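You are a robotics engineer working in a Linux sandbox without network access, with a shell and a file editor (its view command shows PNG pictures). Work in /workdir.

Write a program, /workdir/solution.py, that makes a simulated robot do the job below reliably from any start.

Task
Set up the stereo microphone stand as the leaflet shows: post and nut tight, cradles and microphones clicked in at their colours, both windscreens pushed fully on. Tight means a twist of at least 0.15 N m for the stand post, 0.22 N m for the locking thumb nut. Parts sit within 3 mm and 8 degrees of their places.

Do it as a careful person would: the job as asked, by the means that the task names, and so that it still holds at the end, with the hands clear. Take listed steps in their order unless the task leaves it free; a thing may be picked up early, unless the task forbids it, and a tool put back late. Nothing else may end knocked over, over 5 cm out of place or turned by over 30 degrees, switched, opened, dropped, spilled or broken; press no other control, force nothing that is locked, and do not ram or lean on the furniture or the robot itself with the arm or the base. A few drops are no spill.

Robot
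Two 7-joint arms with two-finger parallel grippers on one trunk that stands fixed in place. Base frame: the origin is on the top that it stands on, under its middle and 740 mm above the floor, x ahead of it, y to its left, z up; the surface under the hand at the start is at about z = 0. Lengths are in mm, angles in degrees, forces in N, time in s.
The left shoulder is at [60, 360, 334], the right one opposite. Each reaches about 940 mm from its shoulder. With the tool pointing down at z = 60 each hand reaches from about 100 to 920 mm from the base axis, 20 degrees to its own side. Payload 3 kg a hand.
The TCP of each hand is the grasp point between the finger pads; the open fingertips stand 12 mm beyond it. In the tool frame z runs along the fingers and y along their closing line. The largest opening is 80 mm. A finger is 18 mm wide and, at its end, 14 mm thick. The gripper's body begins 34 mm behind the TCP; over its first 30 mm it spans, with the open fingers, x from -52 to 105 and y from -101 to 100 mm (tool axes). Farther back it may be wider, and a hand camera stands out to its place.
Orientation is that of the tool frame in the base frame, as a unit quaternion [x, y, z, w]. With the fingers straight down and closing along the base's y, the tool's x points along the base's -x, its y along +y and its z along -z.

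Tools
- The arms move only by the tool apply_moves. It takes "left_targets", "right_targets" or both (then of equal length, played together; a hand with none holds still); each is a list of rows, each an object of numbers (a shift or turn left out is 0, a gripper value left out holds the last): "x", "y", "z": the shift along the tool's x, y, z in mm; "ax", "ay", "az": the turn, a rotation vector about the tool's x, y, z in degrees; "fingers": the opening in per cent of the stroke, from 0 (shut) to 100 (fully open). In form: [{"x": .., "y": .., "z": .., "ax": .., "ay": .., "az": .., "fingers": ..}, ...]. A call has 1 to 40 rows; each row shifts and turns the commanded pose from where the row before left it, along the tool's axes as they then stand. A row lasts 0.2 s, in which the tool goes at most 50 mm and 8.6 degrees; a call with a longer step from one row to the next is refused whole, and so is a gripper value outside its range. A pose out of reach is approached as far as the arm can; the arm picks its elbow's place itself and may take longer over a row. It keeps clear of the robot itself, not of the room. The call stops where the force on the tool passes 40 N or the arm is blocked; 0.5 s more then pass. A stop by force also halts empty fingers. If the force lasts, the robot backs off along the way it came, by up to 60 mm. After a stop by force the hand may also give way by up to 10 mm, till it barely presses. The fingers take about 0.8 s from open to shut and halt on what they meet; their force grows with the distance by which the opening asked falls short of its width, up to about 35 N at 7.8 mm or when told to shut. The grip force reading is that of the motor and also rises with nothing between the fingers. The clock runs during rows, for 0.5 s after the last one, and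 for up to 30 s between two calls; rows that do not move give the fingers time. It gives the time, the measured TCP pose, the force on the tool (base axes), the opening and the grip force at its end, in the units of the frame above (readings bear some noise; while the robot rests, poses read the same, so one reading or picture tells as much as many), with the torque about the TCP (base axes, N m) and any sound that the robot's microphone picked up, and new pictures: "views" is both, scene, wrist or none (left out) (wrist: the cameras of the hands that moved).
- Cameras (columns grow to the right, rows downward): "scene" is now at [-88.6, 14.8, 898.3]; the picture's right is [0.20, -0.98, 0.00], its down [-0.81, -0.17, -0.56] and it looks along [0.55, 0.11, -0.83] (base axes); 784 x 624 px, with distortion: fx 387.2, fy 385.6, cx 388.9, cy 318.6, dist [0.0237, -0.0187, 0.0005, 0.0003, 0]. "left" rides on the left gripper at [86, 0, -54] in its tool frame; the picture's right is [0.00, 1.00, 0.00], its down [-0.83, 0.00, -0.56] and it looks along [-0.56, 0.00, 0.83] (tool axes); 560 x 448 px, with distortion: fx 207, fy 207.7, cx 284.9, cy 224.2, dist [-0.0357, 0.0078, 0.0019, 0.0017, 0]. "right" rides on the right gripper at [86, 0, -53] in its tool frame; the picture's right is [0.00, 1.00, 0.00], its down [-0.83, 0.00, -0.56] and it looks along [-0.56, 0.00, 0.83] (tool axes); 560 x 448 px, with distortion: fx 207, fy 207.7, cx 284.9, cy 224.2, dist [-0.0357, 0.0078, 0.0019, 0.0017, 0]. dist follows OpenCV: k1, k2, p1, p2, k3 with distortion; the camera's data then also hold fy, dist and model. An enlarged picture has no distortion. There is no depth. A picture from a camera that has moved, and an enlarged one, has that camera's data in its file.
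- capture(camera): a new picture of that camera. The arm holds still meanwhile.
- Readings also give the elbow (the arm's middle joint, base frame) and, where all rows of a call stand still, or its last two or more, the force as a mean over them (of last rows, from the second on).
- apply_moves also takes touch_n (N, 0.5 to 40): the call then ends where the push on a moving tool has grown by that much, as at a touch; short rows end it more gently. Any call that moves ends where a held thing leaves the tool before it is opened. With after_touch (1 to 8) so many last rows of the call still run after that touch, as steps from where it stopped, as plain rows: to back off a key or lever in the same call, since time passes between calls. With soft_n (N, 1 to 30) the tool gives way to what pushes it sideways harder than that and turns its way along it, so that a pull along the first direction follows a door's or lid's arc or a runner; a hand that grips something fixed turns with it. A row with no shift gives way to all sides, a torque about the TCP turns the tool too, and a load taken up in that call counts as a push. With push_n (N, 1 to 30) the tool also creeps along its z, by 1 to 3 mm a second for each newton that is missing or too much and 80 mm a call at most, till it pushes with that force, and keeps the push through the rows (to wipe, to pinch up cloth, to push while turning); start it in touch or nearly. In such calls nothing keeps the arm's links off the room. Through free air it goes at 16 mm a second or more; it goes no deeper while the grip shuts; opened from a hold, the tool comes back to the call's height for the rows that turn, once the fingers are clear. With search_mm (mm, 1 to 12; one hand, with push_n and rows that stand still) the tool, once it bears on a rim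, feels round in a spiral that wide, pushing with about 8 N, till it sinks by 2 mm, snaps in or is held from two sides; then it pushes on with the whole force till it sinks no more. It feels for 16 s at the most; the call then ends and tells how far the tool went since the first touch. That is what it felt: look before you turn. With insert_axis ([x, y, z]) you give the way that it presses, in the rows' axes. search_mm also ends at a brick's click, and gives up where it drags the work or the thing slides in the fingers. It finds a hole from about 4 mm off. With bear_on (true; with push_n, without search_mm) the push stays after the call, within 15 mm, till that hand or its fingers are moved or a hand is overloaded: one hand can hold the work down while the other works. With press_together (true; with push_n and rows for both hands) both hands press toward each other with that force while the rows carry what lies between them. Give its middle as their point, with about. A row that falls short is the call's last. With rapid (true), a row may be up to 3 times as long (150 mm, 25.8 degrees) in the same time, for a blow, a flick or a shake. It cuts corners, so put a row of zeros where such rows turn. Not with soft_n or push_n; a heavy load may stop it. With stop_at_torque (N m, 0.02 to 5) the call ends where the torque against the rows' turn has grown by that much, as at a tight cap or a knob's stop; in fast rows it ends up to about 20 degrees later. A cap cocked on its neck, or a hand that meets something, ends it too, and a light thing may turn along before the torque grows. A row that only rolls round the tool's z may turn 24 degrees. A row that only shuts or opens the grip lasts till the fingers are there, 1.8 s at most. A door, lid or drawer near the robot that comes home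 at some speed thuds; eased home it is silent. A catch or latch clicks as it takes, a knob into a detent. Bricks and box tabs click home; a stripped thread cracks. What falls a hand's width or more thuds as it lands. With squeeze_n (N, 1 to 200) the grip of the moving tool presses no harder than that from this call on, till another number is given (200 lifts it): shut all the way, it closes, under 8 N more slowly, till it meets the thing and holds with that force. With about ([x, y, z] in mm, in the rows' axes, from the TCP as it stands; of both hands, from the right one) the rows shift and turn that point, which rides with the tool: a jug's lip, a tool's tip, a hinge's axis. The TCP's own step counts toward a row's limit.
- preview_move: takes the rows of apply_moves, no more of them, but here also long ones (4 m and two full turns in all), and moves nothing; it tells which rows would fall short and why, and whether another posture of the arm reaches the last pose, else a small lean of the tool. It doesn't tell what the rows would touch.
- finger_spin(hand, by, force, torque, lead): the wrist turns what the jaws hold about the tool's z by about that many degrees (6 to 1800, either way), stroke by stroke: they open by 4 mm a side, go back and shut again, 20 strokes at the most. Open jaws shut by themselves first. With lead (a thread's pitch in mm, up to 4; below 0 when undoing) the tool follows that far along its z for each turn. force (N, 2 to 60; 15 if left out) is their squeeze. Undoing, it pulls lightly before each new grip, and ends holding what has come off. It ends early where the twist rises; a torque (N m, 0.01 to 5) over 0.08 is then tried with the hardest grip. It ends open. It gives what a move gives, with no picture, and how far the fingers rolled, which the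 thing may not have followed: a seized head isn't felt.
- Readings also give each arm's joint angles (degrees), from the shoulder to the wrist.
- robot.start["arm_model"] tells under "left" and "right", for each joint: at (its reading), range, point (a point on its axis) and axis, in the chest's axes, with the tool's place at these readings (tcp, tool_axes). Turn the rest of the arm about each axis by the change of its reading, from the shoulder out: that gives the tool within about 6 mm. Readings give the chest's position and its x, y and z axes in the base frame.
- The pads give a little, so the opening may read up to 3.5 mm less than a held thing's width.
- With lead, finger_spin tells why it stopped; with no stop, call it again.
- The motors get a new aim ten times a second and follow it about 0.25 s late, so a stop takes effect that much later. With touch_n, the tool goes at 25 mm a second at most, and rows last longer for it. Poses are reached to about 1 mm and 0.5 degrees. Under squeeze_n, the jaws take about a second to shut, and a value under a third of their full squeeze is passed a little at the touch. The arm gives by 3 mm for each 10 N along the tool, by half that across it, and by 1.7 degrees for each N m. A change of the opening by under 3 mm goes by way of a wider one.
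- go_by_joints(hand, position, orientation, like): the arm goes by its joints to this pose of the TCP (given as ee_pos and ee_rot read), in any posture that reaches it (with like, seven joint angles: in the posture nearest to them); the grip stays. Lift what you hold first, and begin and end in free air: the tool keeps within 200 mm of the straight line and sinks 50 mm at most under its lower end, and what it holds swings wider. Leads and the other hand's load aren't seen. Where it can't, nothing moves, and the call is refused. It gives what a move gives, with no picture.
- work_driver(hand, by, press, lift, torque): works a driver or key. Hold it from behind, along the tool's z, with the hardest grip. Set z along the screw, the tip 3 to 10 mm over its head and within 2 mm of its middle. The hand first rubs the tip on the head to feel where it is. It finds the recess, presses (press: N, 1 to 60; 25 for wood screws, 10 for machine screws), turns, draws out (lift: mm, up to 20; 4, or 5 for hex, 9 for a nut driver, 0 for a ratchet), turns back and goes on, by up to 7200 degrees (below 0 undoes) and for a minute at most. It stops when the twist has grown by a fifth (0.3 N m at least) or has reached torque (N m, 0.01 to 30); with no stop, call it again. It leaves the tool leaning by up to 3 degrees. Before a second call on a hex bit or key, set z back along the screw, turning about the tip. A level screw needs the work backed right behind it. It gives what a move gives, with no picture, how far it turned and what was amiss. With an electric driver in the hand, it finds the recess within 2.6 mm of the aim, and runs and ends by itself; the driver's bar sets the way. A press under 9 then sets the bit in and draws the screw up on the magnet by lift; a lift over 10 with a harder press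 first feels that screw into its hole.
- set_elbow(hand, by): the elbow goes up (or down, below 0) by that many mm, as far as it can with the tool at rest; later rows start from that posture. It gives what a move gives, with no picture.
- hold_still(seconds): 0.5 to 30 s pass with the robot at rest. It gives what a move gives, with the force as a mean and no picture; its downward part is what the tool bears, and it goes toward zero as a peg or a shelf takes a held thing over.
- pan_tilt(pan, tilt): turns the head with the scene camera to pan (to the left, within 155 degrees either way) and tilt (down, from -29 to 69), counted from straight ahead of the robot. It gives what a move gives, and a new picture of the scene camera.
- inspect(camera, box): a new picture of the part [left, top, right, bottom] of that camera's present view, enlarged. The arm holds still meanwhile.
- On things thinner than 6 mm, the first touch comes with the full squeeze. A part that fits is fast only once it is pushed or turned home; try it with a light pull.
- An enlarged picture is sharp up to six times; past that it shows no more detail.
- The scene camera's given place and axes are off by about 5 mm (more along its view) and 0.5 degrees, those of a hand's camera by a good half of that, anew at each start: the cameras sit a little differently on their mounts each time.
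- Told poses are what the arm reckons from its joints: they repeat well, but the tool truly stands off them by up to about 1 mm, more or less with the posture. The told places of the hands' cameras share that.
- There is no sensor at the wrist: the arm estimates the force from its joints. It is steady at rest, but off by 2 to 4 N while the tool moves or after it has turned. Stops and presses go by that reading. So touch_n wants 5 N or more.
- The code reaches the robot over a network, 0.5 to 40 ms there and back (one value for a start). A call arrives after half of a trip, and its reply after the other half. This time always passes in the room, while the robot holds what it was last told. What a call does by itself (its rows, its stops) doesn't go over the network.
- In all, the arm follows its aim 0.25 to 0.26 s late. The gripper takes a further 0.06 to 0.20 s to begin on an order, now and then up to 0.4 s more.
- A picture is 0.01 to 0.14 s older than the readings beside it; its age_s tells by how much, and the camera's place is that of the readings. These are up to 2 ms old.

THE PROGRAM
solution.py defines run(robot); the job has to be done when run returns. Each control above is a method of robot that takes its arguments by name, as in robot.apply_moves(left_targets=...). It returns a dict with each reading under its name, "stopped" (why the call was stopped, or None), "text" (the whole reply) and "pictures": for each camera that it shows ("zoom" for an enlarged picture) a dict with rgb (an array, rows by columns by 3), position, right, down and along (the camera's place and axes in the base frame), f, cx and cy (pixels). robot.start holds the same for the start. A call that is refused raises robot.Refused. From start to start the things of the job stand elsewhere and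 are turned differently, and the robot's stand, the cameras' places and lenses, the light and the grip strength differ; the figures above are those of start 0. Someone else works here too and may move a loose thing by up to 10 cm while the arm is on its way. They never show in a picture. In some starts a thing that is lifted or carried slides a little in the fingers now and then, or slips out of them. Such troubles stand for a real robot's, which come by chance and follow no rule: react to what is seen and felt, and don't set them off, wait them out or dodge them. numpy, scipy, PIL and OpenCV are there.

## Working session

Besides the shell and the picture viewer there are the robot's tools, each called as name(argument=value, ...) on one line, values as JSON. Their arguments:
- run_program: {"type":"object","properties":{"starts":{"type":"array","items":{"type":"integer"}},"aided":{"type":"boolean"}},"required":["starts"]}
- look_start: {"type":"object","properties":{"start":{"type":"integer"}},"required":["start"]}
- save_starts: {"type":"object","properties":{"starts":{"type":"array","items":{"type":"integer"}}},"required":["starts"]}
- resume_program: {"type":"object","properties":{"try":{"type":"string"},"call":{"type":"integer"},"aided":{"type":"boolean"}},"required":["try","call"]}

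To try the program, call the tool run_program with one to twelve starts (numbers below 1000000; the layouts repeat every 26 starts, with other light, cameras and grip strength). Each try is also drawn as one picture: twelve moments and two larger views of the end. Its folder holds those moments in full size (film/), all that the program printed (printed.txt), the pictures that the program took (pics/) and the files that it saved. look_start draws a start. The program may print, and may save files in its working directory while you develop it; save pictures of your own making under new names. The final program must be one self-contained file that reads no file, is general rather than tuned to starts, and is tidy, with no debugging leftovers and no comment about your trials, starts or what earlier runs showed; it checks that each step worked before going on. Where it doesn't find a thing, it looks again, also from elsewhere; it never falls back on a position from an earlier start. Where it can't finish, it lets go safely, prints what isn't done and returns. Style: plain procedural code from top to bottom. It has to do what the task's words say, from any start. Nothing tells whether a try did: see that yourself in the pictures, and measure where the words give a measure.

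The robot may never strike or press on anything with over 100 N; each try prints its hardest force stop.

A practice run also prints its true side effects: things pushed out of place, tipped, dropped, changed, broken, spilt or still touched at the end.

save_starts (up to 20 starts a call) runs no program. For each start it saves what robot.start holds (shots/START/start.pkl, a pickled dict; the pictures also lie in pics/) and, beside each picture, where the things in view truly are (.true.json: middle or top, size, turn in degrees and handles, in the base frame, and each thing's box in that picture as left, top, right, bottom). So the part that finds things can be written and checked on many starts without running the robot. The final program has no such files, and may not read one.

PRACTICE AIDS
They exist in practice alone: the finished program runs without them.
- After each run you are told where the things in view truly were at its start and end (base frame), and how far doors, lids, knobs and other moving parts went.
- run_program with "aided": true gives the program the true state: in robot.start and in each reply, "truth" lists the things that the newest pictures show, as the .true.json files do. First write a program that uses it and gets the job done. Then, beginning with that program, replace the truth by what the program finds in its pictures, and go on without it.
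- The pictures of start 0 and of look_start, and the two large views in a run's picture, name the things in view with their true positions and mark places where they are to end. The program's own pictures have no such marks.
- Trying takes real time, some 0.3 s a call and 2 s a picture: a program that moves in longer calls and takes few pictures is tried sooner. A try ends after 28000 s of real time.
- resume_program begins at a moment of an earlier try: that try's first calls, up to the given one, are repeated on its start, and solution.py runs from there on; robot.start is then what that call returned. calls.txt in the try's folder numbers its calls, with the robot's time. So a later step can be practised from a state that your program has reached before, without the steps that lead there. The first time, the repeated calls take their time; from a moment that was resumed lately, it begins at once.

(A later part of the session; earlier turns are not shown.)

```bash
cd /workdir && cat src/60_planning.py src/70_handling.py
```

```text
# --------------------------------------------------- planning grips and ways

def seat_of(job, name):
    base, seat, _ = SEATS[name]
    return job.place[base] @ seat


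def ground(job, P):
    """The height of the table, the board or the caddy under these points."""
    z = np.zeros(len(P))
    for T, half, top in ((job.board, (170, 405), 0), (job.place.get('caddy'), (132, 102), 5)):
        if T is not None:
            z[(np.abs(carry(inv(T), P)[:, :2]) < half).all(1)] = BOARD_TOP + top
    return z


def obstacles(job, without=None):
    """Points on all things, and on the leaflet that leans back from the board's near edge."""
    leaflet = job.board @ frame((-182, 0, 0)) @ turn('y', -30)
    return np.vstack([carry(leaflet, lattice(0, spread(300, 12), np.arange(0, 310, 12)))]
                     + [outline(job, name) for name in job.place if name != without])


def gap(boxes, T, cloud):
    """The least distance, up to 30 mm, from boxes in the frame T to the points."""
    P = carry(inv(T), cloud)
    P = P[((P > boxes[:, 0].min(0) - 30) & (P < boxes[:, 1].max(0) + 30)).all(1), None]
    outside = np.maximum(np.maximum(boxes[:, 0] - P, P - boxes[:, 1]), 0)
    return norm(outside, axis=2).min(initial=30.0)


def strain(job, hand, T):
    """How awkward a tool frame is for the arm; infinite out of range or near the other hand."""
    lean = angle(T[:3, 2], -UP)
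    roll = wrist_angle(job, hand, T)
    arm = from_shoulder(job, hand, carry(T, (0, 0, -207)))
    ahead, across = (turn('z', -bearing(arm)) @ T)[:2, 2]
    if (lean > 62 or ahead > 0.52 or abs(roll + 45) > 148 - lean / 2 - 50 * abs(across)
            or not 180 < norm(arm) < 795 - lean / 1.5
            or norm((T - aside(job, OTHER[hand]))[:2, 3]) < 245):
        return np.inf
    cramp = 10 * max(0.0, ahead - 0.3) + max(0.0, ahead) * max(0.0, 380 - norm(arm)) / 4
    return lean / 12 + cramp + abs(roll) / 200 + ((roll + 45) / 125) ** 6


def forearm_gap(job, hand, T):
    """The room between the stand and the forearm's thick end, which lies across the wrist."""
    wrist = carry(T, (0, 0, -207))
    end = frame(wrist) @ turn('z', heading(job, hand, wrist)) @ frame((-88, 0, 0))
    P = carry(inv(end), np.vstack([outline(job, name)[::9] for name in job.stand]))
    return norm(P - np.clip(P, (0, -80, 0), (0, 80, 0)), axis=1).min() - 55


def turns_about(job, hand, T):
    """Whether the hand is already at T, but facing the other way."""
    move = untwist(inv(job.aim[hand]) @ T)
    return norm(move[:3]) < 70 and norm(move[3:]) > 150


def holds(name, T, grip):
    """The tool frames that hold a part at T by this grip."""
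    return [T @ turn('z', a) @ grip for a in range(0, 360, SHAPES[name]['period'] or 15)]


def easiest(job, hand, frames, openings, cloud):
    """The cost of the best of these tool frames, and that frame, raised clear of the ground."""
    options = [(strain(job, hand, T), T) for T in frames if T[2, 2] < -0.4]
    fingers = np.vstack([finger_boxes(opening) for opening in openings])
    corners = np.vstack([lattice(*box.T) for box in np.vstack([fingers, HAND_BOXES + 3 * UP])])
    best = (np.inf, None)
    for cost, T in sorted(options, key=lambda option: option[0]):
        if cost >= best[0]:
            break
        P = carry(T, corners)
        lift = max(0.0, (ground(job, P) + 2 - P[:, 2]).max())
        T = raised(T, lift)
        room = np.array([gap(fingers, T, cloud), gap(HAND_BOXES, T, cloud)])
        if lift < 6.5 and room.min() > 0.3:
            cost += lift + ((10, 30) / np.minimum(room, (10, 30))).sum() - 3
            cost += max(0.0, 15 - forearm_gap(job, hand, T)) / 2 + 40 * turns_about(job, hand, T)
            cost += 5 ** sum(norm(untwist(inv(F) @ T)) < 10 for F in job.bad_grips)
            best = min(best, (cost, T), key=lambda option: option[0])
    return best


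def fitters(name):
    """The hands that can put a part on; the microphones' heads point to the right."""
    return ['right'] if 'windscreen' in name else list(SIDE)


def seating(job, hand, name, grip, across, cloud):
    """The cost and the tool frame of putting a part on its seat by this grip, from above.

    With a windscreen, the hand's camera has to stand out away from the helping hand."""
    if hand not in fitters(name) or 'windscreen' in name and grip[2, 0] < 0:
        return np.inf, None
    frames = holds(name, raised(seat_of(job, name), 2), grip)
    frames = [T for T in frames if angle(T[:3, 2], -UP) < 24]
    return easiest(job, hand, frames, (across, across + 10), cloud)


def ways_to_lay(shape, grip):
    """The leans of the tool that set a part down steadily, each with a cost, the best first."""
    tilts = resting_tilts(shape)
    ways = []
    for lean in range(-40, 51, 5):
        misses = np.abs(tilts - angle((grip @ turn('y', -lean))[:3, 2], -UP))
        wrong = abs(tilts[misses.argmin()] - tilts[0])
        ways.append((wrong / 3 + misses.min() / 3 + (misses.min() / 12) ** 4, lean))
    return sorted(ways)


def plan_grip(job, hand, name, place):
    """The cost, tool frame, opening and width of the best grip on a loose part at this place.

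    Best is one that seats the part, next one that sets it down the right way up."""
    shape, cloud = SHAPES[name], obstacles(job, name)
    best = (np.inf, None, None, None)
    for base, across, grip in sorted(shape['grips'] + askew_grips(shape), key=lambda g: g[0]):
        if base >= best[0] or gap(HAND_BOXES, grip, shape['cloud']) < 2:
            continue
        base += min(seating(job, hand, name, grip, across, cloud)[0] / 3,
                    30 + ways_to_lay(shape, grip)[0][0])
        frames = holds(name, place, grip)
        for slack, extra in ((20, 0.0), (14, 0.5), (9, 1.5), (5, 4.0)):
            if base + extra < best[0]:
                cost, T = easiest(job, hand, frames, (across, across + slack), cloud)
                if base + extra + cost < best[0]:
                    best = (base + extra + cost, T, across + slack, across)
    return best


def best_hand(job, name, place):
    """The cost of taking a loose part from this place, and the hand that does it best."""
    return min((min(plan_grip(job, hand, name, place)[0], 500)
                + norm(from_shoulder(job, hand, place[:3, 3])) / 10, hand)
               for hand in SIDE)


def bulk(job, hand):
    """Boxes around the hand and what it holds."""
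    boxes = [HAND_BOXES, [((-11, -68, -37), (11, 68, 12))]]
    if hand in job.held:
        name, grip = job.held[hand]
        P = carry(inv(grip), SHAPES[name]['cloud'])
        boxes.append([(P.min(0), P.max(0))])
    return np.vstack(boxes)


def headroom(job, hand, frames, room=15):
    """How far these tool frames have to be raised to be clear of everything."""
    boxes, cloud = bulk(job, hand), obstacles(job)
    for lift in range(0, 300, 15):
        if all(gap(boxes, raised(T, lift), cloud) > room for T in frames):
            return lift
    raise Setback(f'the {hand} hand has no clear way')


def travel(job, hand, T, opening=None, rest=0):
    """Go to T: up as far as needed, across and down."""
    swivel = swivel_to(job, hand, T)
    A, B = job.aim[hand], T
    if headroom(job, hand, way(A, B, 25, swivel)):
        level = max(A[2, 3], B[2, 3])
        A, B = raised(A, level - A[2, 3]), raised(B, level - B[2, 3])
        lift = headroom(job, hand, way(A, B, 25, swivel))
        A, B = raised(A, lift), raised(B, lift)
    if A[2, 3] > job.aim[hand][2, 3] + 1:
        glide(job, hand, A)
    if B[2, 3] > T[2, 3] + 1:
        glide(job, hand, B, swivel=swivel, opening=opening)
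        glide(job, hand, T, pace=35, rest=rest)
    else:
        glide(job, hand, T, swivel=swivel, opening=opening, rest=rest)


def aside(job, hand):
    """The hand's resting place, out of the head camera's view of the board."""
    point = (450, 440 * SIDE[hand], 330)
    return downward(point, heading(job, hand, point))


def park(job, hand):
    """Take the hand aside, with its elbow upright; by the joints where no straight way leads."""
    T = aside(job, hand)
    away = norm(untwist(inv(T) @ job.aim[hand])) > 10
    aloft = hand not in job.held and job.aim[hand][2, 3] > 280
    if away and not aloft:
        with suppress(FellShort):
            travel(job, hand, T)
            away = False
    if away or abs(job.readings[hand + '_joint angles'][2]) > 12:
        swing_arm(job, hand, T, [-10, -25, 0, 145, 0, 60, 0])


def overlook(job, hand, point):
    """Bring the hand's camera above a point."""
    T = downward(point + 160 * UP, heading(job, hand, point)) @ frame((-25, 0, 0))
    T = T @ frame((max(0.0, norm(from_shoulder(job, hand, T[:3, 3])) - 720), 0, 0))
    travel(job, hand, raised(T, headroom(job, hand, [T], 20)), opening=STROKE, rest=2)


# ------------------------------------------------------------ handling parts

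def rested(job, name, T):
    """T upright where it nearly is so, and on the ground where it nearly is there."""
    pivot = frame(middle(SHAPES[name], T))
    if angle(T[:3, 2], UP) < 3.5:
        T = pivot @ swing(T[:3, 2], UP) @ inv(pivot) @ T
    drop = ground(job, pivot[None, :3, 3])[0] - carry(T, SHAPES[name]['cloud'])[:, 2].min()
    return raised(T, drop) if -2.5 < drop < 3.5 else T


def look_down_on(job, hand, name):
    """Measure a loose part and its neighbours from above."""
    overlook(job, hand, middle(SHAPES[name], job.place[name]))
    view = zoom(job, hand, outline(job, name), 55)
    T = look_for(job, [view], name, 18)
    if T is None:
        job.misses[name].append(middle(SHAPES[name], job.place.pop(name)))
        raise Setback(f'the {name} is not where it was')
    job.place[name] = T
    for other in set(job.place) - set(job.stand) - {name}:
        if share_in_view(view, SHAPES[other], job.place[other]) > 0.3:
            T, met = refit([view], SHAPES[other], job.place[other], (4, 4, 0.2, 0, 0, 1),
                           (6, 5, 4, 3, 2, 1))
            if met > 0.4:
                job.place[other] = T
    return view


def close_on(job, hand, T, across):
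    """Come in along the fingers to T, and shut them on something of this width."""
    try:
        glide(job, hand, T @ frame((0, 0, -4)), pace=5, touch_n=12)
        settle(job, hand, T)
        opening = width(job, hand)
        set_fingers(job, hand, 0)
        if not 0.55 * across < width(job, hand) < across + 1.5:
            set_fingers(job, hand, opening)
            raise Setback('the fingers did not close on the part alone')
    except Setback:
        job.bad_grips.append(T)
        glide(job, hand, T @ frame((0, 0, -50)), pace=20)
        raise


def squared(shape, grip):
    """The grip once the fingers have pressed the part's flanks flat against their pads."""
    flank = unit(grip[:3, 1] * (1, 1, 0))
    flank = flank.round() if shape['period'] else flank
    return frame(grip[:3, 3], (swing(grip[:3, 1], flank) @ grip)[:3, :3])


def pick_up(job, hand, name):
    """Take a loose part by the best grip that there is room for."""
    shape = SHAPES[name]
    views = [look_down_on(job, hand, name)]
    job.place[name] = rested(job, name, job.place[name])
    for looked_twice in (False, True):
        _, T, opening, across = plan_grip(job, hand, name, job.place[name])
        if T is None:
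            raise Setback(f'the {hand} hand has no room to take the {name}')
        hover = T @ frame((0, 0, -55))
        if norm(untwist(inv(job.aim[hand]) @ hover)) > 12:
            travel(job, hand, hover, opening=opening, rest=2)
        else:
            glide(job, hand, hover, opening=opening)
        if not looked_twice:
            views.append(zoom(job, hand, outline(job, name), 10))
            sure, found = polish(views, shape, job.place[name])
            if max(sure, polish(views[1:], shape, found)[0]) < 0.4:
                raise Setback(f'the {name} has moved')
            job.place[name] = rested(job, name, found)
    close_on(job, hand, T, across)
    job.held[hand] = (name, squared(shape, inv(job.place.pop(name)) @ tool(job, hand)))
    job.misses[name].clear()
    glide(job, hand, raised(T, 65), pace=20)


def find_close_up(views, shape, T, axes, reach, give):
    """Find a part near T in close pictures; reach and give are shifts and turns in `axes`."""
    local = inv(axes) @ T
    turns = lattice(*[spread(r, 3) for r in reach[3:]])
    shifts = lattice(*[spread(r, 1) for r in reach[:3]]) @ axes[:3, :3].T
    frames = [axes @ twist(np.r_[0, 0, 0, t]) @ local for t in turns]
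    scores = np.array([sum(edge_scores(v, shape, F, shifts, 1) for v in views) for F in frames])
    far = frame(shifts[scores.max(0).argmax()]) @ frames[scores.max(1).argmax()]
    near, met = refit(views, shape, T, give, (1.5, 1, 0.7, 0.5, 0.4), axes)
    far, far_met = refit(views, shape, far, give, (1.5, 1, 0.7, 0.5, 0.4), axes)
    return (far, far_met) if far_met > met + 0.08 else (near, met)


def look_in_hand(job, hand):
    """Measure how the held part sits between the fingers."""
    name, grip = job.held[hand]
    shape, T = SHAPES[name], tool(job, hand)
    P = carry(inv(grip), shape['cloud'])
    P = P[(P[:, 2] > -16) & (np.abs(P[:, 0]) < 65)]
    view = zoom(job, hand, carry(T, P), 9, colours=False)
    found, met = find_close_up([view], shape, T @ inv(grip), T, (9, 0, 9, 0, 21, 0),
                               (2, 1, 2, 0.3, 3, 1))
    if met < 0.35:
        raise Setback(f'the {name} is not seen in the fingers')
    job.held[hand] = (name, inv(found) @ T)


def close_views(job, hand, points, T):
    """Two pictures of these points, with the tool to either side of T."""
    stations = [T @ frame((0, y, 0)) for y in (-28, 28)]
    lift = headroom(job, hand, stations)
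    travel(job, hand, raised(stations[0], lift), rest=2)
    views = [zoom(job, hand, points, 8, colours=False)]
    glide(job, hand, raised(stations[1], lift), pace=25, rest=2)
    return views + [zoom(job, hand, points, 8, colours=False)]


def locate(job, views, name, about):
    """The frame of a part of the stand, as close pictures around a point show it."""
    give = np.array(FREEDOM[name.split()[-1]])
    T, met = find_close_up(views, SHAPES[name], job.place[name], frame(about), 3 * give, give)
    if met < 0.3:
        job.misses[name].append(about)
        raise Setback(f'the {name} is not seen in its place')
    job.misses[name].clear()
    return T


def measure(job, hand, name, about, station):
    """Measure a part of the stand around a point; if it has moved, all of the stand has."""
    P = outline(job, name)
    P = P[norm(P - about, axis=1) < (45 if name in ('bar', 'foot', 'post') else 110)]
    T = locate(job, close_views(job, hand, P[P[:, 2] > BOARD_TOP + 22], station), name, about)
    move = untwist(frame(-about) @ T @ inv(job.place[name]) @ frame(about)) * (1, 1, 0, 0, 0, 1)
    if norm(move) > 2:
        move_stand(job, frame(about) @ twist(move) @ frame(-about))
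    job.place[name] = T


def line_up(job, hand, name):
    """Measure the held part and its seat; gives the tool frame that seats the part."""
    base, _, slide = SEATS[name]
    goal, grip = seat_of(job, name), job.held[hand][1]
    T = seating(job, hand, name, grip, width(job, hand), obstacles(job))[1]
    if T is None:
        raise Setback(f'the {name} cannot be put on as it is held')
    spin = inv(raised(goal, 2)) @ T @ inv(grip)
    above = raised(T, slide + 22)
    if 'windscreen' in name:
        above = frame(-25 * goal[:3, 2]) @ above
    measure(job, hand, base, carry(goal, slide * UP) if name in THREADS else goal[:3, 3], above)
    look_in_hand(job, hand)
    T = seat_of(job, name) @ spin @ job.held[hand][1]
    if gap(np.vstack([finger_boxes(width(job, hand)), HAND_BOXES]), raised(T, 1),
           obstacles(job)) == 0:
        raise Setback(f'the {name} has slid too far in the fingers')
    return T


def feed(job, hand, T, start, end, lag=2.0):
    """Lower the tool in short steps between two heights over T, till something holds it up.

    Gives the height that it got to."""
    for height in np.linspace(start, end, int((start - end) / 3) + 2)[1:]:
        play(job, hand, way(job.aim[hand], raised(T, height), 1.6), rest=1)
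        reached = tool(job, hand)[2, 3] - T[2, 3]
        if reached - height > lag:
            break
    return reached


def slide_on(job, hand, name, stop, push):
    """Slide the held part down till it is `stop` mm short of its seat, and lean on it a little."""
    slide = SEATS[name][2]
    for nudges in (((0, 0), (0.8, 0), (-0.8, 0)), ((0, 0), (0, 0.8), (0, -0.8))):
        seat = line_up(job, hand, name)
        glide(job, hand, raised(seat, slide + 12), pace=20)
        for nudge in nudges:
            T = frame(carry(turn('z', yaw_of(seat)), nudge + (0,))) @ seat
            settle(job, hand, raised(T, slide + 2))
            clips = job.clips
            if feed(job, hand, T, slide + 2, stop - push) < stop + 1.8 or job.clips > clips:
                join_stand(job, hand, name)
                return
            play(job, hand, way(job.aim[hand], raised(T, slide + 5), 4))
        glide(job, hand, raised(seat, slide + 22), pace=20)
    raise Setback(f'the {name} does not go on')


def let_go(job, hand):
    """Open the fingers a little and draw them out."""
    set_fingers(job, hand, width(job, hand) + 12)
    back_away(job, hand)


def leave(job, hand):
    """Note that the held part now rests where it is."""
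    name, grip = job.held.pop(hand)
    job.place[name] = tool(job, hand) @ inv(grip)


def join_stand(job, hand, name):
    leave(job, hand)
    job.place[name] = frame(job.place[name][:3, 3], seat_of(job, name)[:3, :3])
    job.stand.append(name)


def take_hold(job, hand, name, T, across):
    """Measure a part of the stand afresh, and shut the fingers on it at about T."""
    grip = inv(job.place[name]) @ T
    set_fingers(job, hand, across + 20)
    measure(job, hand, name, T[:3, 3], raised(T, 50))
    T = job.place[name] @ grip
    glide(job, hand, raised(T, 45))
    close_on(job, hand, T, across)


def take_off(job, hand, name, T, across):
    """Lift a part off the stand again, gripping it at about T."""
    take_hold(job, hand, name, T, across)
    unseat(job, name)
    T = tool(job, hand)
    job.held[hand] = (name, inv(job.place.pop(name)) @ T)
    play(job, hand, way(job.aim[hand], raised(T, 14), 1.0))
    glide(job, hand, raised(T, 35), pace=15)


def back_away(job, hand):
    glide(job, hand, job.aim[hand] @ frame((0, 0, -48)), pace=15)


def lean_on(job, hand, T, force):
    """Lower the fingers from just above T till they push down with this force or a clip takes."""
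    settle(job, hand, raised(T, 3.5))
    idle, clips = feel(job, hand, raised(T, 2.5))[2], job.clips
    for height in np.arange(1.0, -10.0, -0.8):
        if feel(job, hand, raised(T, height))[2] - idle > force or job.clips > clips:
            return
    raise Setback('the fingers met nothing to press on')


def free_spots(job, hand, radius):
    """Six spots of the board with room for a part of this radius, each with a cost."""
    spots = carry(job.board, lattice(spread(100, 20), spread(360, 20), 0))
    spots = spots[SIDE[hand] * spots[:, 1] > -130]
    slabs = carry(job.board, lattice(spread(175, 10), spread(410, 10), 0))
    cloud = np.vstack([obstacles(job), slabs[ground(job, slabs) != BOARD_TOP]])
    costs = 300 / np.clip(KDTree(cloud[:, :2]).query(spots[:, :2])[0] - radius, 1, 80)
    for i, spot in enumerate(spots):
        T = downward(spot, heading(job, hand, spot))
        costs[i] += (norm(from_shoulder(job, hand, spot)) / 30 + min(strain(job, hand, T), 1000)
                     + 30 * (forearm_gap(job, hand, T) < 40))
    best = []
    for _ in range(6):
        best.append((costs.min(), spots[costs.argmin()]))
        costs[norm(spots - best[-1][1], axis=1) < 70] = np.inf
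    return best


def resting_on(shape, R, spot):
    """The frame of a part with the axes R that touches the ground at this spot."""
    return frame(spot - np.r_[middle(shape, R)[:2], carry(R, shape['cloud'])[:, 2].min()]) @ R


def steadied(shape, R):
    """The axes that a part takes on when it is let go with the axes R."""
    tip = min(resting_tilts(shape) - angle(R[:3, 2], UP), key=abs)
    return twist(np.r_[0, 0, 0, tip * unit(np.cross(UP, R[:3, 2]))]) @ R


def layings(job, hand, spot):
    """The three best ways to set the held part down on a spot: cost, tool frame, part's frame."""
    name, grip = job.held[hand]
    shape, cloud = SHAPES[name], obstacles(job)
    seat, yaw = seat_of(job, name), heading(job, hand, spot)
    handy = seat[:3, 2] + 0.5 * turn('z', yaw)[:3, 0]
    options = []
    for roll in range(0, 360, 30):
        for cost, lean in ways_to_lay(shape, grip)[:6]:
            R = downward((0, 0, 0), yaw + roll) @ turn('y', lean) @ inv(grip)
            cost += (angle(R[:3, 2], handy) + (name == 'bar') * angle(R[:3, 0], seat[:3, 0])) / 6
            more, T = easiest(job, hand, [resting_on(shape, R, spot) @ grip],
                              [width(job, hand) + 12], cloud)
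            if T is not None:
                options.append((cost + more, T, resting_on(shape, steadied(shape, R), spot)))
                break
    return sorted(options, key=lambda option: option[0])[:3]


def put_aside(job, hand):
    """Set what the hand holds down on the board, where and how it is best taken up again."""
    name = job.held[hand][0]
    spots = free_spots(job, hand, np.ptp(SHAPES[name]['cloud'], axis=0).max() / 2)
    options = [(np.inf, downward(spots[0][1] + 14 * UP, heading(job, hand, spots[0][1])))]
    for cost, spot in spots:
        for more, T, place in layings(job, hand, spot):
            options.append((cost + more + best_hand(job, name, place)[0], T))
    T = min(options, key=lambda option: option[0])[1]
    travel(job, hand, raised(T, 20))
    feed(job, hand, T, 20, -1)
    leave(job, hand)
    let_go(job, hand)


def fetch(job, name):
    """Pick a part up, ready to be seated; one that lies badly is first set down a better way.

    Gives the hand that holds it."""
    for _ in range(4):
        _, hand = best_hand(job, name, job.place[name])
        park(job, OTHER[hand])
        pick_up(job, hand, name)
        grip = job.held[hand][1]
        if seating(job, hand, name, grip, width(job, hand), obstacles(job))[1] is not None:
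            return hand
        look_in_hand(job, hand)
        put_aside(job, hand)
    raise Setback(f'the {name} cannot be taken the right way round')
```

```bash
cd /workdir && cat src/00_head.py src/50_arms.py; ls runs/048_start142 runs/048_start142/film; head -c 6000 runs/048_start142/printed.txt
```

```text
"""Sets up the stereo microphone stand in the leaflet's order.

Lengths are in mm, angles in degrees, and a frame is a 4 x 4 matrix. Parts are found by
their colours and measured by fitting their edges to enlarged pictures.
"""
import re
from contextlib import suppress
from itertools import product
from types import SimpleNamespace

import cv2
import numpy as np
from numpy.linalg import inv, norm
from scipy.spatial import ConvexHull, KDTree
from scipy.spatial.transform import Rotation as Rot

UP = np.array([0.0, 0.0, 1.0])
SIDEWAYS, OVER = (1, 0, 0), (0.001, 0, -1)
SIDE = {'left': 1, 'right': -1}
OTHER = {'left': 'right', 'right': 'left'}
STROKE = 80.0
BOARD_TOP = 9.0
REST_HEIGHT = 12.0
SURE = 0.55
IN_PLACE = 2.5


class Setback(Exception):
    """A step did not work out and may be tried again."""


class FellShort(Setback):
    """The arm cannot go on along a straight way in its present posture."""


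# ------------------------------------------------------------ moving the arms

def call(job, control, **arguments):
    """Use one of the robot's controls, keep its readings, and count the clips by their sounds."""
    try:
        reply = getattr(job.robot, control)(**arguments)
    except job.robot.Refused as refusal:
        raise Setback(f'{control} was refused: {refusal}')
    job.readings.update({k: v for k, v in reply.items() if k.startswith(tuple(SIDE))})
    for line in re.findall(r'heard:.*', reply['text']):
        job.clips += line.count('snap') - line.count('pop')
    return reply


def tool(job, hand):
    return frame(job.readings[hand + '_ee_pos'] + job.offset[hand],
                 Rot.from_quat(job.readings[hand + '_ee_rot']).as_matrix())


def width(job, hand):
    return job.readings[hand + '_gripper_width']


def force_on(job, hand):
    return np.array(job.readings[hand + '_contact_force'])


def downward(point, yaw):
    """A tool frame with the fingers straight down."""
    return frame(point) @ turn('z', yaw) @ turn('y', 180)


def yaw_of(T):
    return bearing(-(swing(T[:3, 2], -UP) @ T)[:3, 0])


def from_shoulder(job, hand, point):
    return np.asarray(point)[:2] - job.robot.start['arm_model'][hand]['point'][0][:2]


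def heading(job, hand, point):
    return bearing(from_shoulder(job, hand, point))


def wrist_angle(job, hand, T):
    """About what the last joint reads at this tool frame; its range's middle is -45."""
    return wrap(SIDE[hand] * (yaw_of(T) - heading(job, hand, T[:3, 3])) + 45) - 45


def way(A, B, pace, swivel=0.0):
    """Frames, a row apart, that lead straight from A to B, swivelling about the vertical."""
    rest = untwist(inv(turn('z', swivel) @ A) @ B)[3:]
    shift = B[:3, 3] - A[:3, 3]
    n = int(max(norm(shift) / pace, (abs(swivel) + norm(rest)) / min(8.3, pace))) + 1
    return [frame(A[:3, 3] + t * shift,
                  (turn('z', t * swivel) @ A @ twist(np.r_[0, 0, 0, t * rest]))[:3, :3])
            for t in np.arange(1, n + 1) / n]


def check_move(job, hand, reply):
    """Make sure that a move came to its end, with the held part still in the fingers."""
    lost = hand in job.held and width(job, hand) < 6
    if lost or reply['stopped']:
        job.aim[hand] = tool(job, hand)
        raise Setback(f'the {job.held.pop(hand)[0]} slipped out of the fingers' if lost
                      else f'the {hand} arm was {reply["stopped"]}')


def play(job, hand, frames, opening=None, rest=0, **options):
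    """Lead the commanded pose through these frames, then rest for some rows."""
    steps = [untwist(inv(A) @ B) for A, B in zip([job.aim[hand]] + frames, frames)]
    rows = [dict(zip(('x', 'y', 'z', 'ax', 'ay', 'az'), step.tolist())) for step in steps]
    rows += [{} for _ in range(rest)]
    if opening is not None:
        rows[0]['fingers'] = float(np.clip(100 * opening / STROKE, 0, 100))
    for i in range(0, len(rows), 40):
        reply = call(job, 'apply_moves', **{hand + '_targets': rows[i:i + 40]}, **options)
        check_move(job, hand, reply)
    if frames:
        job.aim[hand] = frames[-1]


def glide(job, hand, T, pace=45.0, swivel=0.0, **options):
    """Go straight to T through free air, and learn what the arm falls short by."""
    play(job, hand, way(job.aim[hand], T, pace, swivel), **options)
    miss = untwist(inv(T) @ tool(job, hand))
    job.aim[hand] = T @ twist(miss * (0.4 if norm(miss) < 1.5 else 1.0))
    if norm(miss) > 8:
        raise FellShort(f'the {hand} arm does not reach {T[:3, 3].round()}')


def settle(job, hand, T):
    """Go to T as exactly as the arm can."""
    idle = force_on(job, hand)
    for _ in range(5):
        glide(job, hand, T, pace=6.0, rest=1)
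        if norm(force_on(job, hand) - idle) > 13:
            job.aim[hand] = tool(job, hand)
            raise Setback(f'the {hand} hand has met something')
        if norm(tool(job, hand)[:3, 3] - T[:3, 3]) < 0.45:
            return


def set_fingers(job, hand, opening):
    play(job, hand, [], opening=opening, rest=3)
    if norm(tool(job, hand)[:3, 3] - job.aim[hand][:3, 3]) > 1.2:
        job.aim[hand] = tool(job, hand)


def feel(job, hand, T):
    """Take a short step to T; gives the force on the tool once it rests."""
    play(job, hand, way(job.aim[hand], T, 1.5), rest=3)
    return force_on(job, hand)


def swing_arm(job, hand, T, like):
    """Go to T by the joints, into the posture nearest to these joint angles."""
    reply = call(job, 'go_by_joints', hand=hand, position=(T[:3, 3] - job.offset[hand]).tolist(),
                 orientation=Rot.from_matrix(T[:3, :3]).as_quat().tolist(), like=like)
    job.aim[hand] = tool(job, hand)
    check_move(job, hand, reply)


def swivel_to(job, hand, T):
    """The turn about the vertical to T that keeps the last joint within its range."""
    A = job.aim[hand]
    roll = wrist_angle(job, hand, T) - job.readings[hand + '_joint angles'][6]
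    rough = SIDE[hand] * roll + heading(job, hand, T[:3, 3]) - heading(job, hand, A[:3, 3])
    return rough + wrap(yaw_of(T) - yaw_of(A) - rough)


runs/048_start142:
calls.txt
close_0033.pkl
close_0075.pkl
close_0076.pkl
close_0093.pkl
film
film.png
fit_0005_near_caddy.jpg
fit_0010_near_foot.jpg
fit_0019_near_first_windscreen.jpg
fit_0019_near_second_windscreen.jpg
fit_0019_near_white_microphone.jpg
fit_0021_near_white_microphone.jpg
fit_0033_close_white_microphone.jpg
fit_0050_near_white_microphone.jpg
fit_0062_near_white_microphone.jpg
fit_0075_close_white_cradle.jpg
fit_0076_close_white_microphone.jpg
fit_0093_close_white_cradle.jpg
fit_0093_close_white_microphone.jpg
job_0015.pkl
job_0056.pkl
log.txt
pics
printed.txt
solution.py
trace.txt

runs/048_start142/film:
00_0s.png
01_62s.png
02_112s.png
03_140s.png
04_242s.png
05_303s.png
06_356s.png
07_520s.png
08_611s.png
09_708s.png
10_819s.png
11_966s.png
Setback: the left arm was stopped in row 5 (left hand): the force on the tool passed its limit at 57 N (the readings are from after the stop); the commanded pose is now the measured one.
The white microphone is on.
```

```bash
cd /workdir && sed -n 1,62p runs/048_start142/trace.txt | cut -c1-330; cat runs/048_start142/log.txt | head -40 | cut -c1-250
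```

```text
1 706.1 apply_ l [450.1 440.1 330.4] yaw 11.6 lean 0.3 F [-0.4 -1.3 -1.3] w 79.6 0.1 j [-11. -26.  -1. 146.  -0.  60.   0.] e [ -5. 348. 654.]
2 706.8 apply_ r [ 450.1 -439.7  329.8] yaw -11.9 lean 0.0 F [-0.4 -2.8 -7.5] w 80.0 0.1 j [-11. -26.  -1. 146.  -0.  60.   1.] e [  -4. -349.  654.]
11 709.7 apply_ l [450.1 440.1 330.3] yaw 11.6 lean 0.3 F [-0.4 -1.2 -1.3] w 79.6 0.1 j [-11. -26.  -1. 146.  -0.  60.   0.] e [ -5. 348. 654.]
12 710.4 apply_ r [ 449.3 -439.4  331.2] yaw -11.9 lean 0.1 F [-0.4 -2.8 -8.2] w 80.0 0.0 j [-11. -26.  -1. 146.  -0.  61.   1.] e [  -5. -349.  654.]
20 751.3 apply_ r [529.1 -44.5 224.6] yaw 34.0 lean 0.2 F [-0.9 -1.2 -5.5] w 80.0 0.1 j [ 13.  11.  22. 122.  -5.  48.   4.] e [ 187. -300.  629.]
22 786.6 apply_ r [427.1 -52.6 224.5] yaw -172.8 lean 33.1 F [ 0.7  0.9 -1.7] w 38.4 0.1 j [ 11.  -8.  25. 152. -63.  12. -91.] e [  82. -320.  657.]
23 788.5 apply_ r [428.2 -52.5  74. ] yaw -173.1 lean 33.1 F [-0.5  0.  -0.8] w 38.4 0.0 j [  10.   20.   27.  140. -116.   24.  -43.] e [ 231. -293.  604.]
25 819.2 apply_ r [427.2 -51.4  73.5] yaw -173.0 lean 34.2 F [-0.2  0.1 -0.5] w 38.4 0.1 j [  10.   21.   27.  140. -117.   25.  -41.] e [ 231. -292.  604.]
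26 822.0 apply_ r [455.2 -47.   31.1] yaw -172.9 lean 34.0 F [-0.7  1.   0.4] w 38.4 0.0 j [   9.   31.   27.  134. -122.   28.  -41.] e [ 276. -288.  568.]
27 822.9 apply_ r [457.  -47.   27.8] yaw -173.0 lean 34.1 F [-0.2  1.4  0.4] w 38.4 0.0 j [   9.   31.   27.  133. -123.   28.  -40.] e [ 279. -289.  565.]
28 823.8 apply_ r [458.1 -46.7  27.8] yaw -173.0 lean 34.1 F [ 0.1  1.3 -0.5] w 38.4 0.0 j [   9.   32.   26.  133. -123.   28.  -40.] e [ 280. -289.  565.]
29 824.7 apply_ r [458.1 -46.6  27.9] yaw -173.0 lean 34.1 F [0.1 1.2 0.3] w 38.4 0.1 j [   9.   32.   26.  133. -123.   28.  -40.] e [ 280. -289.  565.]
30 825.6 apply_ r [457.5 -46.1  27.8] yaw -172.9 lean 34.0 F [-0.1 -1.3  0.8] w 38.4 0.0 j [   9.   31.   26.  133. -122.   28.  -41.] e [ 279. -287.  565.]
31 827.1 apply_ r [457.7 -47.7  28.2] yaw -173.4 lean 34.0 F [-0.6 -3.3  1.4] w 19.6 32.1 j [   9.   31.   26.  133. -122.   29.  -41.] e [ 279. -288.  566.]
32 828.4 apply_ r [457.1 -45.3  92.1] yaw -172.3 lean 34.0 F [-0.7  1.4  0. ] w 19.1 32.5 j [   8.   20.   27.  137. -112.   22.  -49.] e [ 231. -297.  605.]
34 859.9 apply_ r [456.7 -45.9 257.1] yaw -172.1 lean 34.2 F [-0.4  1.1 -1.4] w 19.1 31.4 j [  10.   -9.   26.  148.  -51.   13. -104.] e [  78. -320.  658.]
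35 866.6 apply_ r [701.2  99.7 257. ] yaw -20.5 lean 0.2 F [-1.9 -2.9 -8.5] w 19.1 31.9 j [32. 56.  9. 43. -7. 81. 58.] e [ 315. -186.  441.]
36 868.4 apply_ r [702.9  98.5  72.8] yaw -21.6 lean 0.6 F [ 1.  -3.2 -3. ] w 19.1 31.6 j [32. 67.  7. 50. -7. 64. 59.] e [ 329. -181.  380.]
37 869.5 apply_ r [702.5  98.9  69. ] yaw -21.5 lean 0.3 F [-0.6 -1.9 -5.5] w 19.1 32.2 j [32. 68.  7. 50. -7. 63. 59.] e [ 329. -181.  379.]
38 870.6 apply_ r [702.8  98.5  66.8] yaw -21.6 lean 0.4 F [-0.2 -2.2 -4.4] w 19.1 32.5 j [32. 68.  7. 50. -7. 63. 59.] e [ 330. -181.  378.]
39 871.7 apply_ r [702.2  99.2  63.3] yaw -21.4 lean 0.5 F [-2.7 -3.5 -4.9] w 19.1 32.0 j [32. 68.  7. 50. -7. 63. 59.] e [ 330. -180.  375.]
40 872.8 apply_ r [703.2  98.5  61.8] yaw -21.6 lean 0.4 F [ 0.  -3.2 -5.9] w 19.1 32.1 j [32. 68.  7. 49. -7. 63. 59.] e [ 330. -180.  374.]
41 873.9 apply_ r [702.9  98.4  59.1] yaw -21.6 lean 0.4 F [ 0.4 -3.3 -5.3] w 19.1 32.1 j [32. 69.  7. 49. -7. 62. 59.] e [ 330. -180.  372.]
42 875.0 apply_ r [702.9  98.3  56.2] yaw -21.6 lean 0.4 F [ 0.8 -2.2 -4.9] w 19.1 31.3 j [32. 69.  7. 49. -7. 62. 59.] e [ 330. -180.  371.]
43 876.1 apply_ r [702.8  98.5  53.7] yaw -21.6 lean 0.4 F [-0.2 -3.2 -4.9] w 19.1 32.5 j [32. 69.  7. 49. -7. 62. 59.] e [ 330. -180.  369.]
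44 877.2 apply_ r [702.8  98.7  50.8] yaw -21.5 lean 0.5 F [ 1.2 -4.2 -5. ] w 19.1 32.3 j [32. 70.  7. 48. -7. 62. 59.] e [ 330. -180.  366.]
45 878.7 apply_ r [702.7  98.8  50.8] yaw -21.6 lean 0.2 F [-0.7 -3.2 -6.4] w 31.1 0.1 j [32. 69.  7. 50. -8. 61. 60.] e [ 330. -180.  369.]
46 880.0 apply_ r [702.9  98.5  98.1] yaw -21.6 lean 0.2 F [-0.7 -3.4 -9.9] w 31.1 0.0 j [32. 64.  7. 52. -7. 64. 60.] e [ 327. -183.  399.]
47 884.3 apply_ r [701.   97.  292.1] yaw -21.4 lean 0.2 F [-0.3 -2.8 -7.1] w 31.1 0.1 j [33. 58.  7. 35. -6. 87. 58.] e [ 316. -182.  432.]
48 888.1 go_by_ r [ 450.  -440.3  331.2] yaw -11.6 lean 0.3 F [ 0.5 -2.3 -7.4] w 31.1 0.0 j [-11. -26.  -1. 146.  -0.  61.   0.] e [  -5. -350.  654.]
49 891.0 apply_ l [675.9 106.6 204.7] yaw -22.3 lean 0.4 F [ 0.2 -0.4 -1.3] w 79.6 0.0 j [10. 29. 15. 98. -8. 54.  5.] e [276. 303. 572.]
51 898.5 apply_ l [676.7 107.  220. ] yaw -22.3 lean 0.3 F [ 0.1 -1.1 -1.1] w 79.6 0.0 j [ 9. 28. 15. 98. -8. 56.  5.] e [271. 304. 577.]
52 899.6 apply_ l [604.2 138.  220.3] yaw -21.5 lean 15.8 F [-0.6 -0.9 -0.5] w 39.6 0.0 j [  6.  10.  16. 130.  -6.  25.   5.] e [189. 324. 632.]
53 901.4 apply_ l [612.  134.9 149.9] yaw -21.3 lean 18.3 F [ 1.6 -0.4  4.8] w 39.6 0.1 j [  4.  20.  17. 130.  -8.  13.   5.] e [239. 324. 605.]
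54 903.7 apply_ l [450.3 437.8 336. ] yaw 11.4 lean 1.0 F [-0.2 -1.8 -2.2] w 39.6 0.0 j [-14. -27.   3. 145.   0.  61.   0.] e [ -6. 340. 653.]
55 905.2 apply_ l [450.5 437.8 336.9] yaw 11.4 lean 1.1 F [-0.5 -1.4 -2.2] w 79.6 0.0 j [-14. -27.   3. 145.   0.  61.  -0.] e [ -6. 340. 653.]
56 906.9 apply_ r [ 449.9 -440.7  330.8] yaw -11.6 lean 0.3 F [-1.2 -3.3 -6.5] w 79.8 0.1 j [-11. -26.  -1. 146.  -0.  61.   0.] e [  -5. -350.  654.]
61 919.1 apply_ l [679.9 106.8 177.3] yaw -22.3 lean 0.4 F [ 0.7 -0.5 -1.3] w 79.6 0.1 j [  7.  32.  17.  98. -12.  52.   7.] e [290. 306. 560.]
63 926.1 apply_ l [719.   92.8  78.8] yaw -21.4 lean 14.9 F [ 0.3 -0.8 -0.4] w 39.6 0.1 j [ 13.  58.  14.  64. -12.  74.   6.] e [358. 269. 432.]
65 928.7 apply_ l [717.9  93.9  78.7] yaw -21.4 lean 14.6 F [ 0.9 -0.9 -1. ] w 39.6 0.1 j [ 13.  57.  14.  66. -12.  72.   6.] e [357. 271. 437.]
66 931.4 apply_ l [706.6  98.3  29.5] yaw -21.4 lean 14.5 F [0.4 1.3 0.9] w 39.6 0.0 j [ 13.  60.  13.  70. -13.  67.   6.] e [361. 271. 424.]
67 932.3 apply_ l [705.2  98.2  25.5] yaw -21.4 lean 14.6 F [1.7 0.4 0.7] w 39.6 0.2 j [ 13.  60.  13.  70. -13.  66.   7.] e [361. 271. 423.]
68 933.8 apply_ l [705.2  98.3  25.5] yaw -21.4 lean 14.6 F [1.7 0.6 0.7] w 19.1 31.9 j [ 13.  60.  13.  70. -13.  66.   7.] e [361. 271. 423.]
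69 935.2 apply_ l [705.3  98.2  90.4] yaw -21.3 lean 14.5 F [ 0.5 -0.3 -1.4] w 19.1 32.2 j [ 12.  53.  14.  72. -12.  71.   6.] e [349. 276. 460.]
70 936.6 apply_ l [704.   98.2 252.5] yaw -21.4 lean 14.6 F [-1.2  1.2 -1.1] w 19.1 32.2 j [12. 42. 15. 66. -9. 87.  5.] e [321. 280. 513.]
71 938.7 apply_ l [414.8 -59.7 250.7] yaw -84.9 lean 14.9 F [0.4 1.6 1. ] w 19.1 31.7 j [ 20.  15.  35. 113. -17.  69. -22.] e [181. 267. 622.]
72 939.8 apply_ l [415.9 -60.1 237.9] yaw -84.7 lean 15.3 F [0.4 1.6 0.7] w 19.1 31.7 j [ 20.  16.  34. 113. -18.  68. -21.] e [188. 264. 619.]
74 941.3 apply_ l [471.8 -53.8 237.8] yaw -84.7 lean 15.3 F [-0.6  0.2 -0.2] w 19.1 32.1 j [ 19.  21.  32. 106. -21.  70. -25.] e [216. 259. 603.]
77 942.8 apply_ l [442.8 -55.  208.7] yaw -85.7 lean 15.2 F [-0.2  0.6  1.8] w 19.1 31.3 j [ 20.  21.  32. 112. -21.  65. -22.] e [211. 258. 605.]
78 943.9 apply_ l [442.7 -55.2 198.5] yaw -85.7 lean 15.3 F [-1.5  0.1  2.1] w 19.1 31.3 j [ 20.  22.  32. 112. -22.  64. -22.] e [215. 256. 602.]
79 944.8 apply_ l [442.7 -55.1 198.7] yaw -85.7 lean 15.3 F [-1.3 -0.1  1.9] w 19.1 32.0 j [ 20.  22.  32. 112. -22.  64. -22.] e [215. 256. 602.]
80 945.7 apply_ l [442.7 -55.1 198.6] yaw -85.7 lean 15.3 F [-1.2 -0.2  2. ] w 19.1 31.9 j [ 20.  22.  32. 112. -22.  64. -22.] e [215. 256. 602.]
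81 946.6 apply_ l [441.8 -55.  199.1] yaw -86.2 lean 15.1 F [-1.  -0.7  0.7] w 19.1 31.8 j [ 20.  21.  32. 112. -22.  64. -22.] e [214. 257. 603.]
82 947.5 apply_ l [441.8 -55.  198.6] yaw -86.2 lean 15.1 F [-0.8 -0.3  0.6] w 19.1 31.8 j [ 20.  21.  32. 112. -22.  64. -22.] e [214. 257. 603.]
83 948.6 apply_ l [442.  -54.8 195.4] yaw -85.7 lean 15.0 F [-0.4 -0.2  1.3] w 19.1 32.2 j [ 20.  22.  32. 112. -22.  64. -22.] e [215. 256. 602.]
84 949.7 apply_ l [442.3 -54.8 192.9] yaw -85.7 lean 15.0 F [-0.4  0.4  1.7] w 19.1 31.6 j [ 20.  22.  32. 112. -22.  64. -22.] e [217. 256. 601.]
85 950.8 apply_ l [442.2 -55.  189.9] yaw -85.7 lean 15.0 F [0.  0.  1.6] w 19.1 32.4 j [ 20.  22.  32. 112. -22.  63. -22.] e [218. 255. 600.]
86 952.0 apply_ l [442.4 -54.8 187.2] yaw -85.7 lean 15.0 F [-0.4 -0.2  1.7] w 19.1 31.9 j [ 20.  22.  32. 112. -23.  63. -21.] e [219. 255. 599.]
87 953.0 apply_ l [442.4 -54.3 185.3] yaw -85.7 lean 15.2 F [-1.   2.   4.6] w 19.1 32.6 j [ 21.  23.  31. 112. -23.  63. -21.] e [220. 254. 598.]
88 954.4 apply_ l [442.1 -54.9 184. ] yaw -85.8 lean 14.7 F [-1.2  0.2  1.9] w 31.1 0.0 j [ 20.  23.  32. 113. -23.  62. -21.] e [220. 254. 598.]
89 955.7 apply_ l [442.6 -67.2 230.5] yaw -85.6 lean 14.7 F [-0.2  2.4  0.5] w 31.1 0.0 j [ 21.  20.  33. 109. -20.  68. -23.] e [207. 257. 607.]
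90 957.0 apply_ l [410.7  -4.9 229.1] yaw -85.8 lean 0.0 F [-0.9  0.2  2. ] w 31.1 0.1 j [ 11.   1.  35. 134.  -1.  45. -39.] e [123. 299. 649.]
[5 708s]   near caddy 0.61 [ 533.1 -182.5    9. ] z[-0.01 -0.01  1.  ] xb-179.3 moved [-1.1  1.4  0. ]
[5 708s] bench [550.  32.   9.] z[0. 0. 1.] xb0.0 caddy [ 535.7 -182.4    9. ] z[ 0.01 -0.    1.  ] xb0.4 {'scene': array([114.88, 130.72, 117.71], dtype=float32), 'left': array([114.43, 135.19, 122.47], dtype=float32), 'right': array([137.32, 153.7 
[10 708s]   near foot 0.58 [519.9  34.4   8.8] z[0. 0. 1.] xb-25.4 moved [-2.  -0.6 -0. ]
[15 711s] bench [554.  36.   9.] z[0. 0. 1.] xb0.0 caddy [ 537.8 -182.1    9. ] z[ 0.01 -0.    1.  ] xb0.4 {'scene': array([114.58, 130.4 , 117.34], dtype=float32), 'left': array([114.43, 135.19, 122.47], dtype=float32), 'right': array([137.32, 153.7
[15 711s] ===== white microphone real 976
[19 711s]   near white microphone 0.09 [524.6  24.2  18.9] z[-0.8 -0.6 -0. ] xb-142.9 moved [ 9.2 -3.5  0. ]
[19 711s]   near white microphone 0.00 [575.6  61.4  18.9] z[ 0.97 -0.26  0.  ] xb165.0 moved [0. 0. 0.]
[19 711s]   near white microphone 0.19 [737.7  -9.2   9.9] z[0.43 0.9  0.  ] xb-115.5 moved [-1.8  0.5 -0. ]
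[19 711s]   near white microphone 0.10 [ 464.  -268.5   23.9] z[-1.   -0.01 -0.  ] xb-179.5 moved [2.  1.5 0. ]
[19 711s]   afresh white microphone [510.6 -58.8  18.8] z[-0.97  0.24  0.01] xb-13.9 [0.81, 0.19, 0.1, 0.09, 0.0] 21.8s
[19 711s]   near first windscreen 0.62 [737.5 410.2  26.8] z[-0.44  0.9   0.  ] xb-63.9 moved [5.7 1.1 0. ]
[19 711s]   near first windscreen 0.62 [737.6 410.3  26.7] z[-0.44  0.9   0.  ] xb-63.9 moved [8.8 4.2 0. ]
[19 711s]   near first windscreen 0.40 [745.8 575.8  17.8] z[-0.57  0.82  0.  ] xb-55.0 moved [3.  5.9 0. ]
[19 711s]   near first windscreen 0.26 [742.9 465.2  17.8] z[-0.99 -0.1  -0.  ] xb-174.3 moved [-1.2 -2.3 -0. ]
[19 711s]   near first windscreen 0.00 [650.1  26.2  26.8] z[-0.95  0.31  0.  ] xb-17.9 moved [0. 0. 0.]
[19 711s]   near first windscreen 0.21 [725.8 -25.1  26.8] z[-0.42 -0.91 -0.  ] xb-114.9 moved [-0.9 -3.6 -0. ]
[19 711s]   near first windscreen 0.00 [670.9  25.4  26.8] z[-0.67 -0.74  0.  ] xb47.7 moved [0. 0. 0.]
[19 711s]   near first windscreen 0.09 [548.1  40.1  26.8] z[-0.96  0.29  0.  ] xb-16.9 moved [ 2.8 -1.6  0. ]
[19 711s]   near first windscreen 0.28 [ 434.  -255.7   31.8] z[ 0.66  0.75 -0.  ] xb48.9 moved [2.8 0.9 0. ]
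[19 711s]   near first windscreen 0.25 [ 441.8 -204.1   31.8] z[0.49 0.87 0.  ] xb-119.3 moved [ 9.6 -4.7  0. ]
[19 711s]   afresh first windscreen [ 445.6 -249.9   31.7] z[1.   0.02 0.  ] xb-178.9 [0.83, 0.82, 0.62, 0.62, 0.4] 10.8s
[19 711s]   near second windscreen 0.62 [737.5 410.2  26.8] z[-0.44  0.9   0.  ] xb-63.9 moved [5.7 1.1 0. ]
[19 711s]   near second windscreen 0.62 [737.6 410.3  26.7] z[-0.44  0.9   0.  ] xb-63.9 moved [8.8 4.2 0. ]
[19 711s]   near second windscreen 0.40 [745.8 575.8  17.8] z[-0.57  0.82  0.  ] xb-55.0 moved [3.  5.9 0. ]
[19 711s]   near second windscreen 0.26 [742.9 465.2  17.8] z[-0.99 -0.1  -0.  ] xb-174.3 moved [-1.2 -2.3 -0. ]
[19 711s]   near second windscreen 0.00 [650.1  26.2  26.8] z[-0.95  0.31  0.  ] xb-17.9 moved [0. 0. 0.]
[19 711s]   near second windscreen 0.21 [725.8 -25.1  26.8] z[-0.42 -0.91 -0.  ] xb-114.9 moved [-0.9 -3.6 -0. ]
[19 711s]   near second windscreen 0.00 [670.9  25.4  26.8] z[-0.67 -0.74  0.  ] xb47.7 moved [0. 0. 0.]
[19 711s]   near second windscreen 0.09 [548.1  40.1  26.8] z[-0.96  0.29  0.  ] xb-16.9 moved [ 2.8 -1.6  0. ]
[19 711s]   near second windscreen 0.34 [ 453.2 -208.1   31.8] z[ 0.13  0.99 -0.  ] xb82.7 moved [ 7.9  3.4 -0. ]
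[19 711s]   near second windscreen 0.25 [ 441.8 -204.1   31.8] z[0.49 0.87 0.  ] xb-119.3 moved [ 9.6 -4.7  0. ]
[19 711s]   afresh second windscreen [ 445.3 -190.6   31.7] z[1.   0.02 0.  ] xb-179.1 [0.83, 0.83, 0.62, 0.62, 0.4] 10.9s
[21 751s]   near white microphone 0.81 [511.5 -59.9  17. ] z[-0.97  0.24  0.  ] xb-14.0 moved [ 0.9 -1.1 -1.8]
[21 751s]   near white microphone 0.81 [511.5 -59.9  17. ] z[-0.97  0.24  0.  ] xb-14.2 moved [ 0.1 -1.5 -1.9]
[21 751s]   near white microphone 0.80 [511.5 -59.9  17.1] z[-0.97  0.24  0.01] xb-14.3 moved [10.7  0.2 -1.8]
[21 751s]   near white microphone 0.00 [453.7  63.9 179.7] z[-0.42 -0.91 -0.  ] xb-57.6 moved [0. 0. 0.]
[21 751s]   afresh white microphone [511.5 -59.9  17. ] z[-0.97  0.24  0.  ] xb-14.0 [0.81, 0.8] 1.9s
[21 751s]   plan white microphone right 204.5 [457.5 -47.1  27. ] z[ 0.54  0.1  -0.84] xb6.3 (39.0, 30.0) 35.2s
[24 788s]   plan white microphone right 205.7 [457.8 -46.3  26.8] z[ 0.55  0.09 -0.83] xb6.6 (39.0, 30.0) 34.3s
[31 827s]   closed 19.6 [ 0.26  1.21 -0.6  -0.61 -0.05  0.37] [-0.6, -3.3, 1.4]
```

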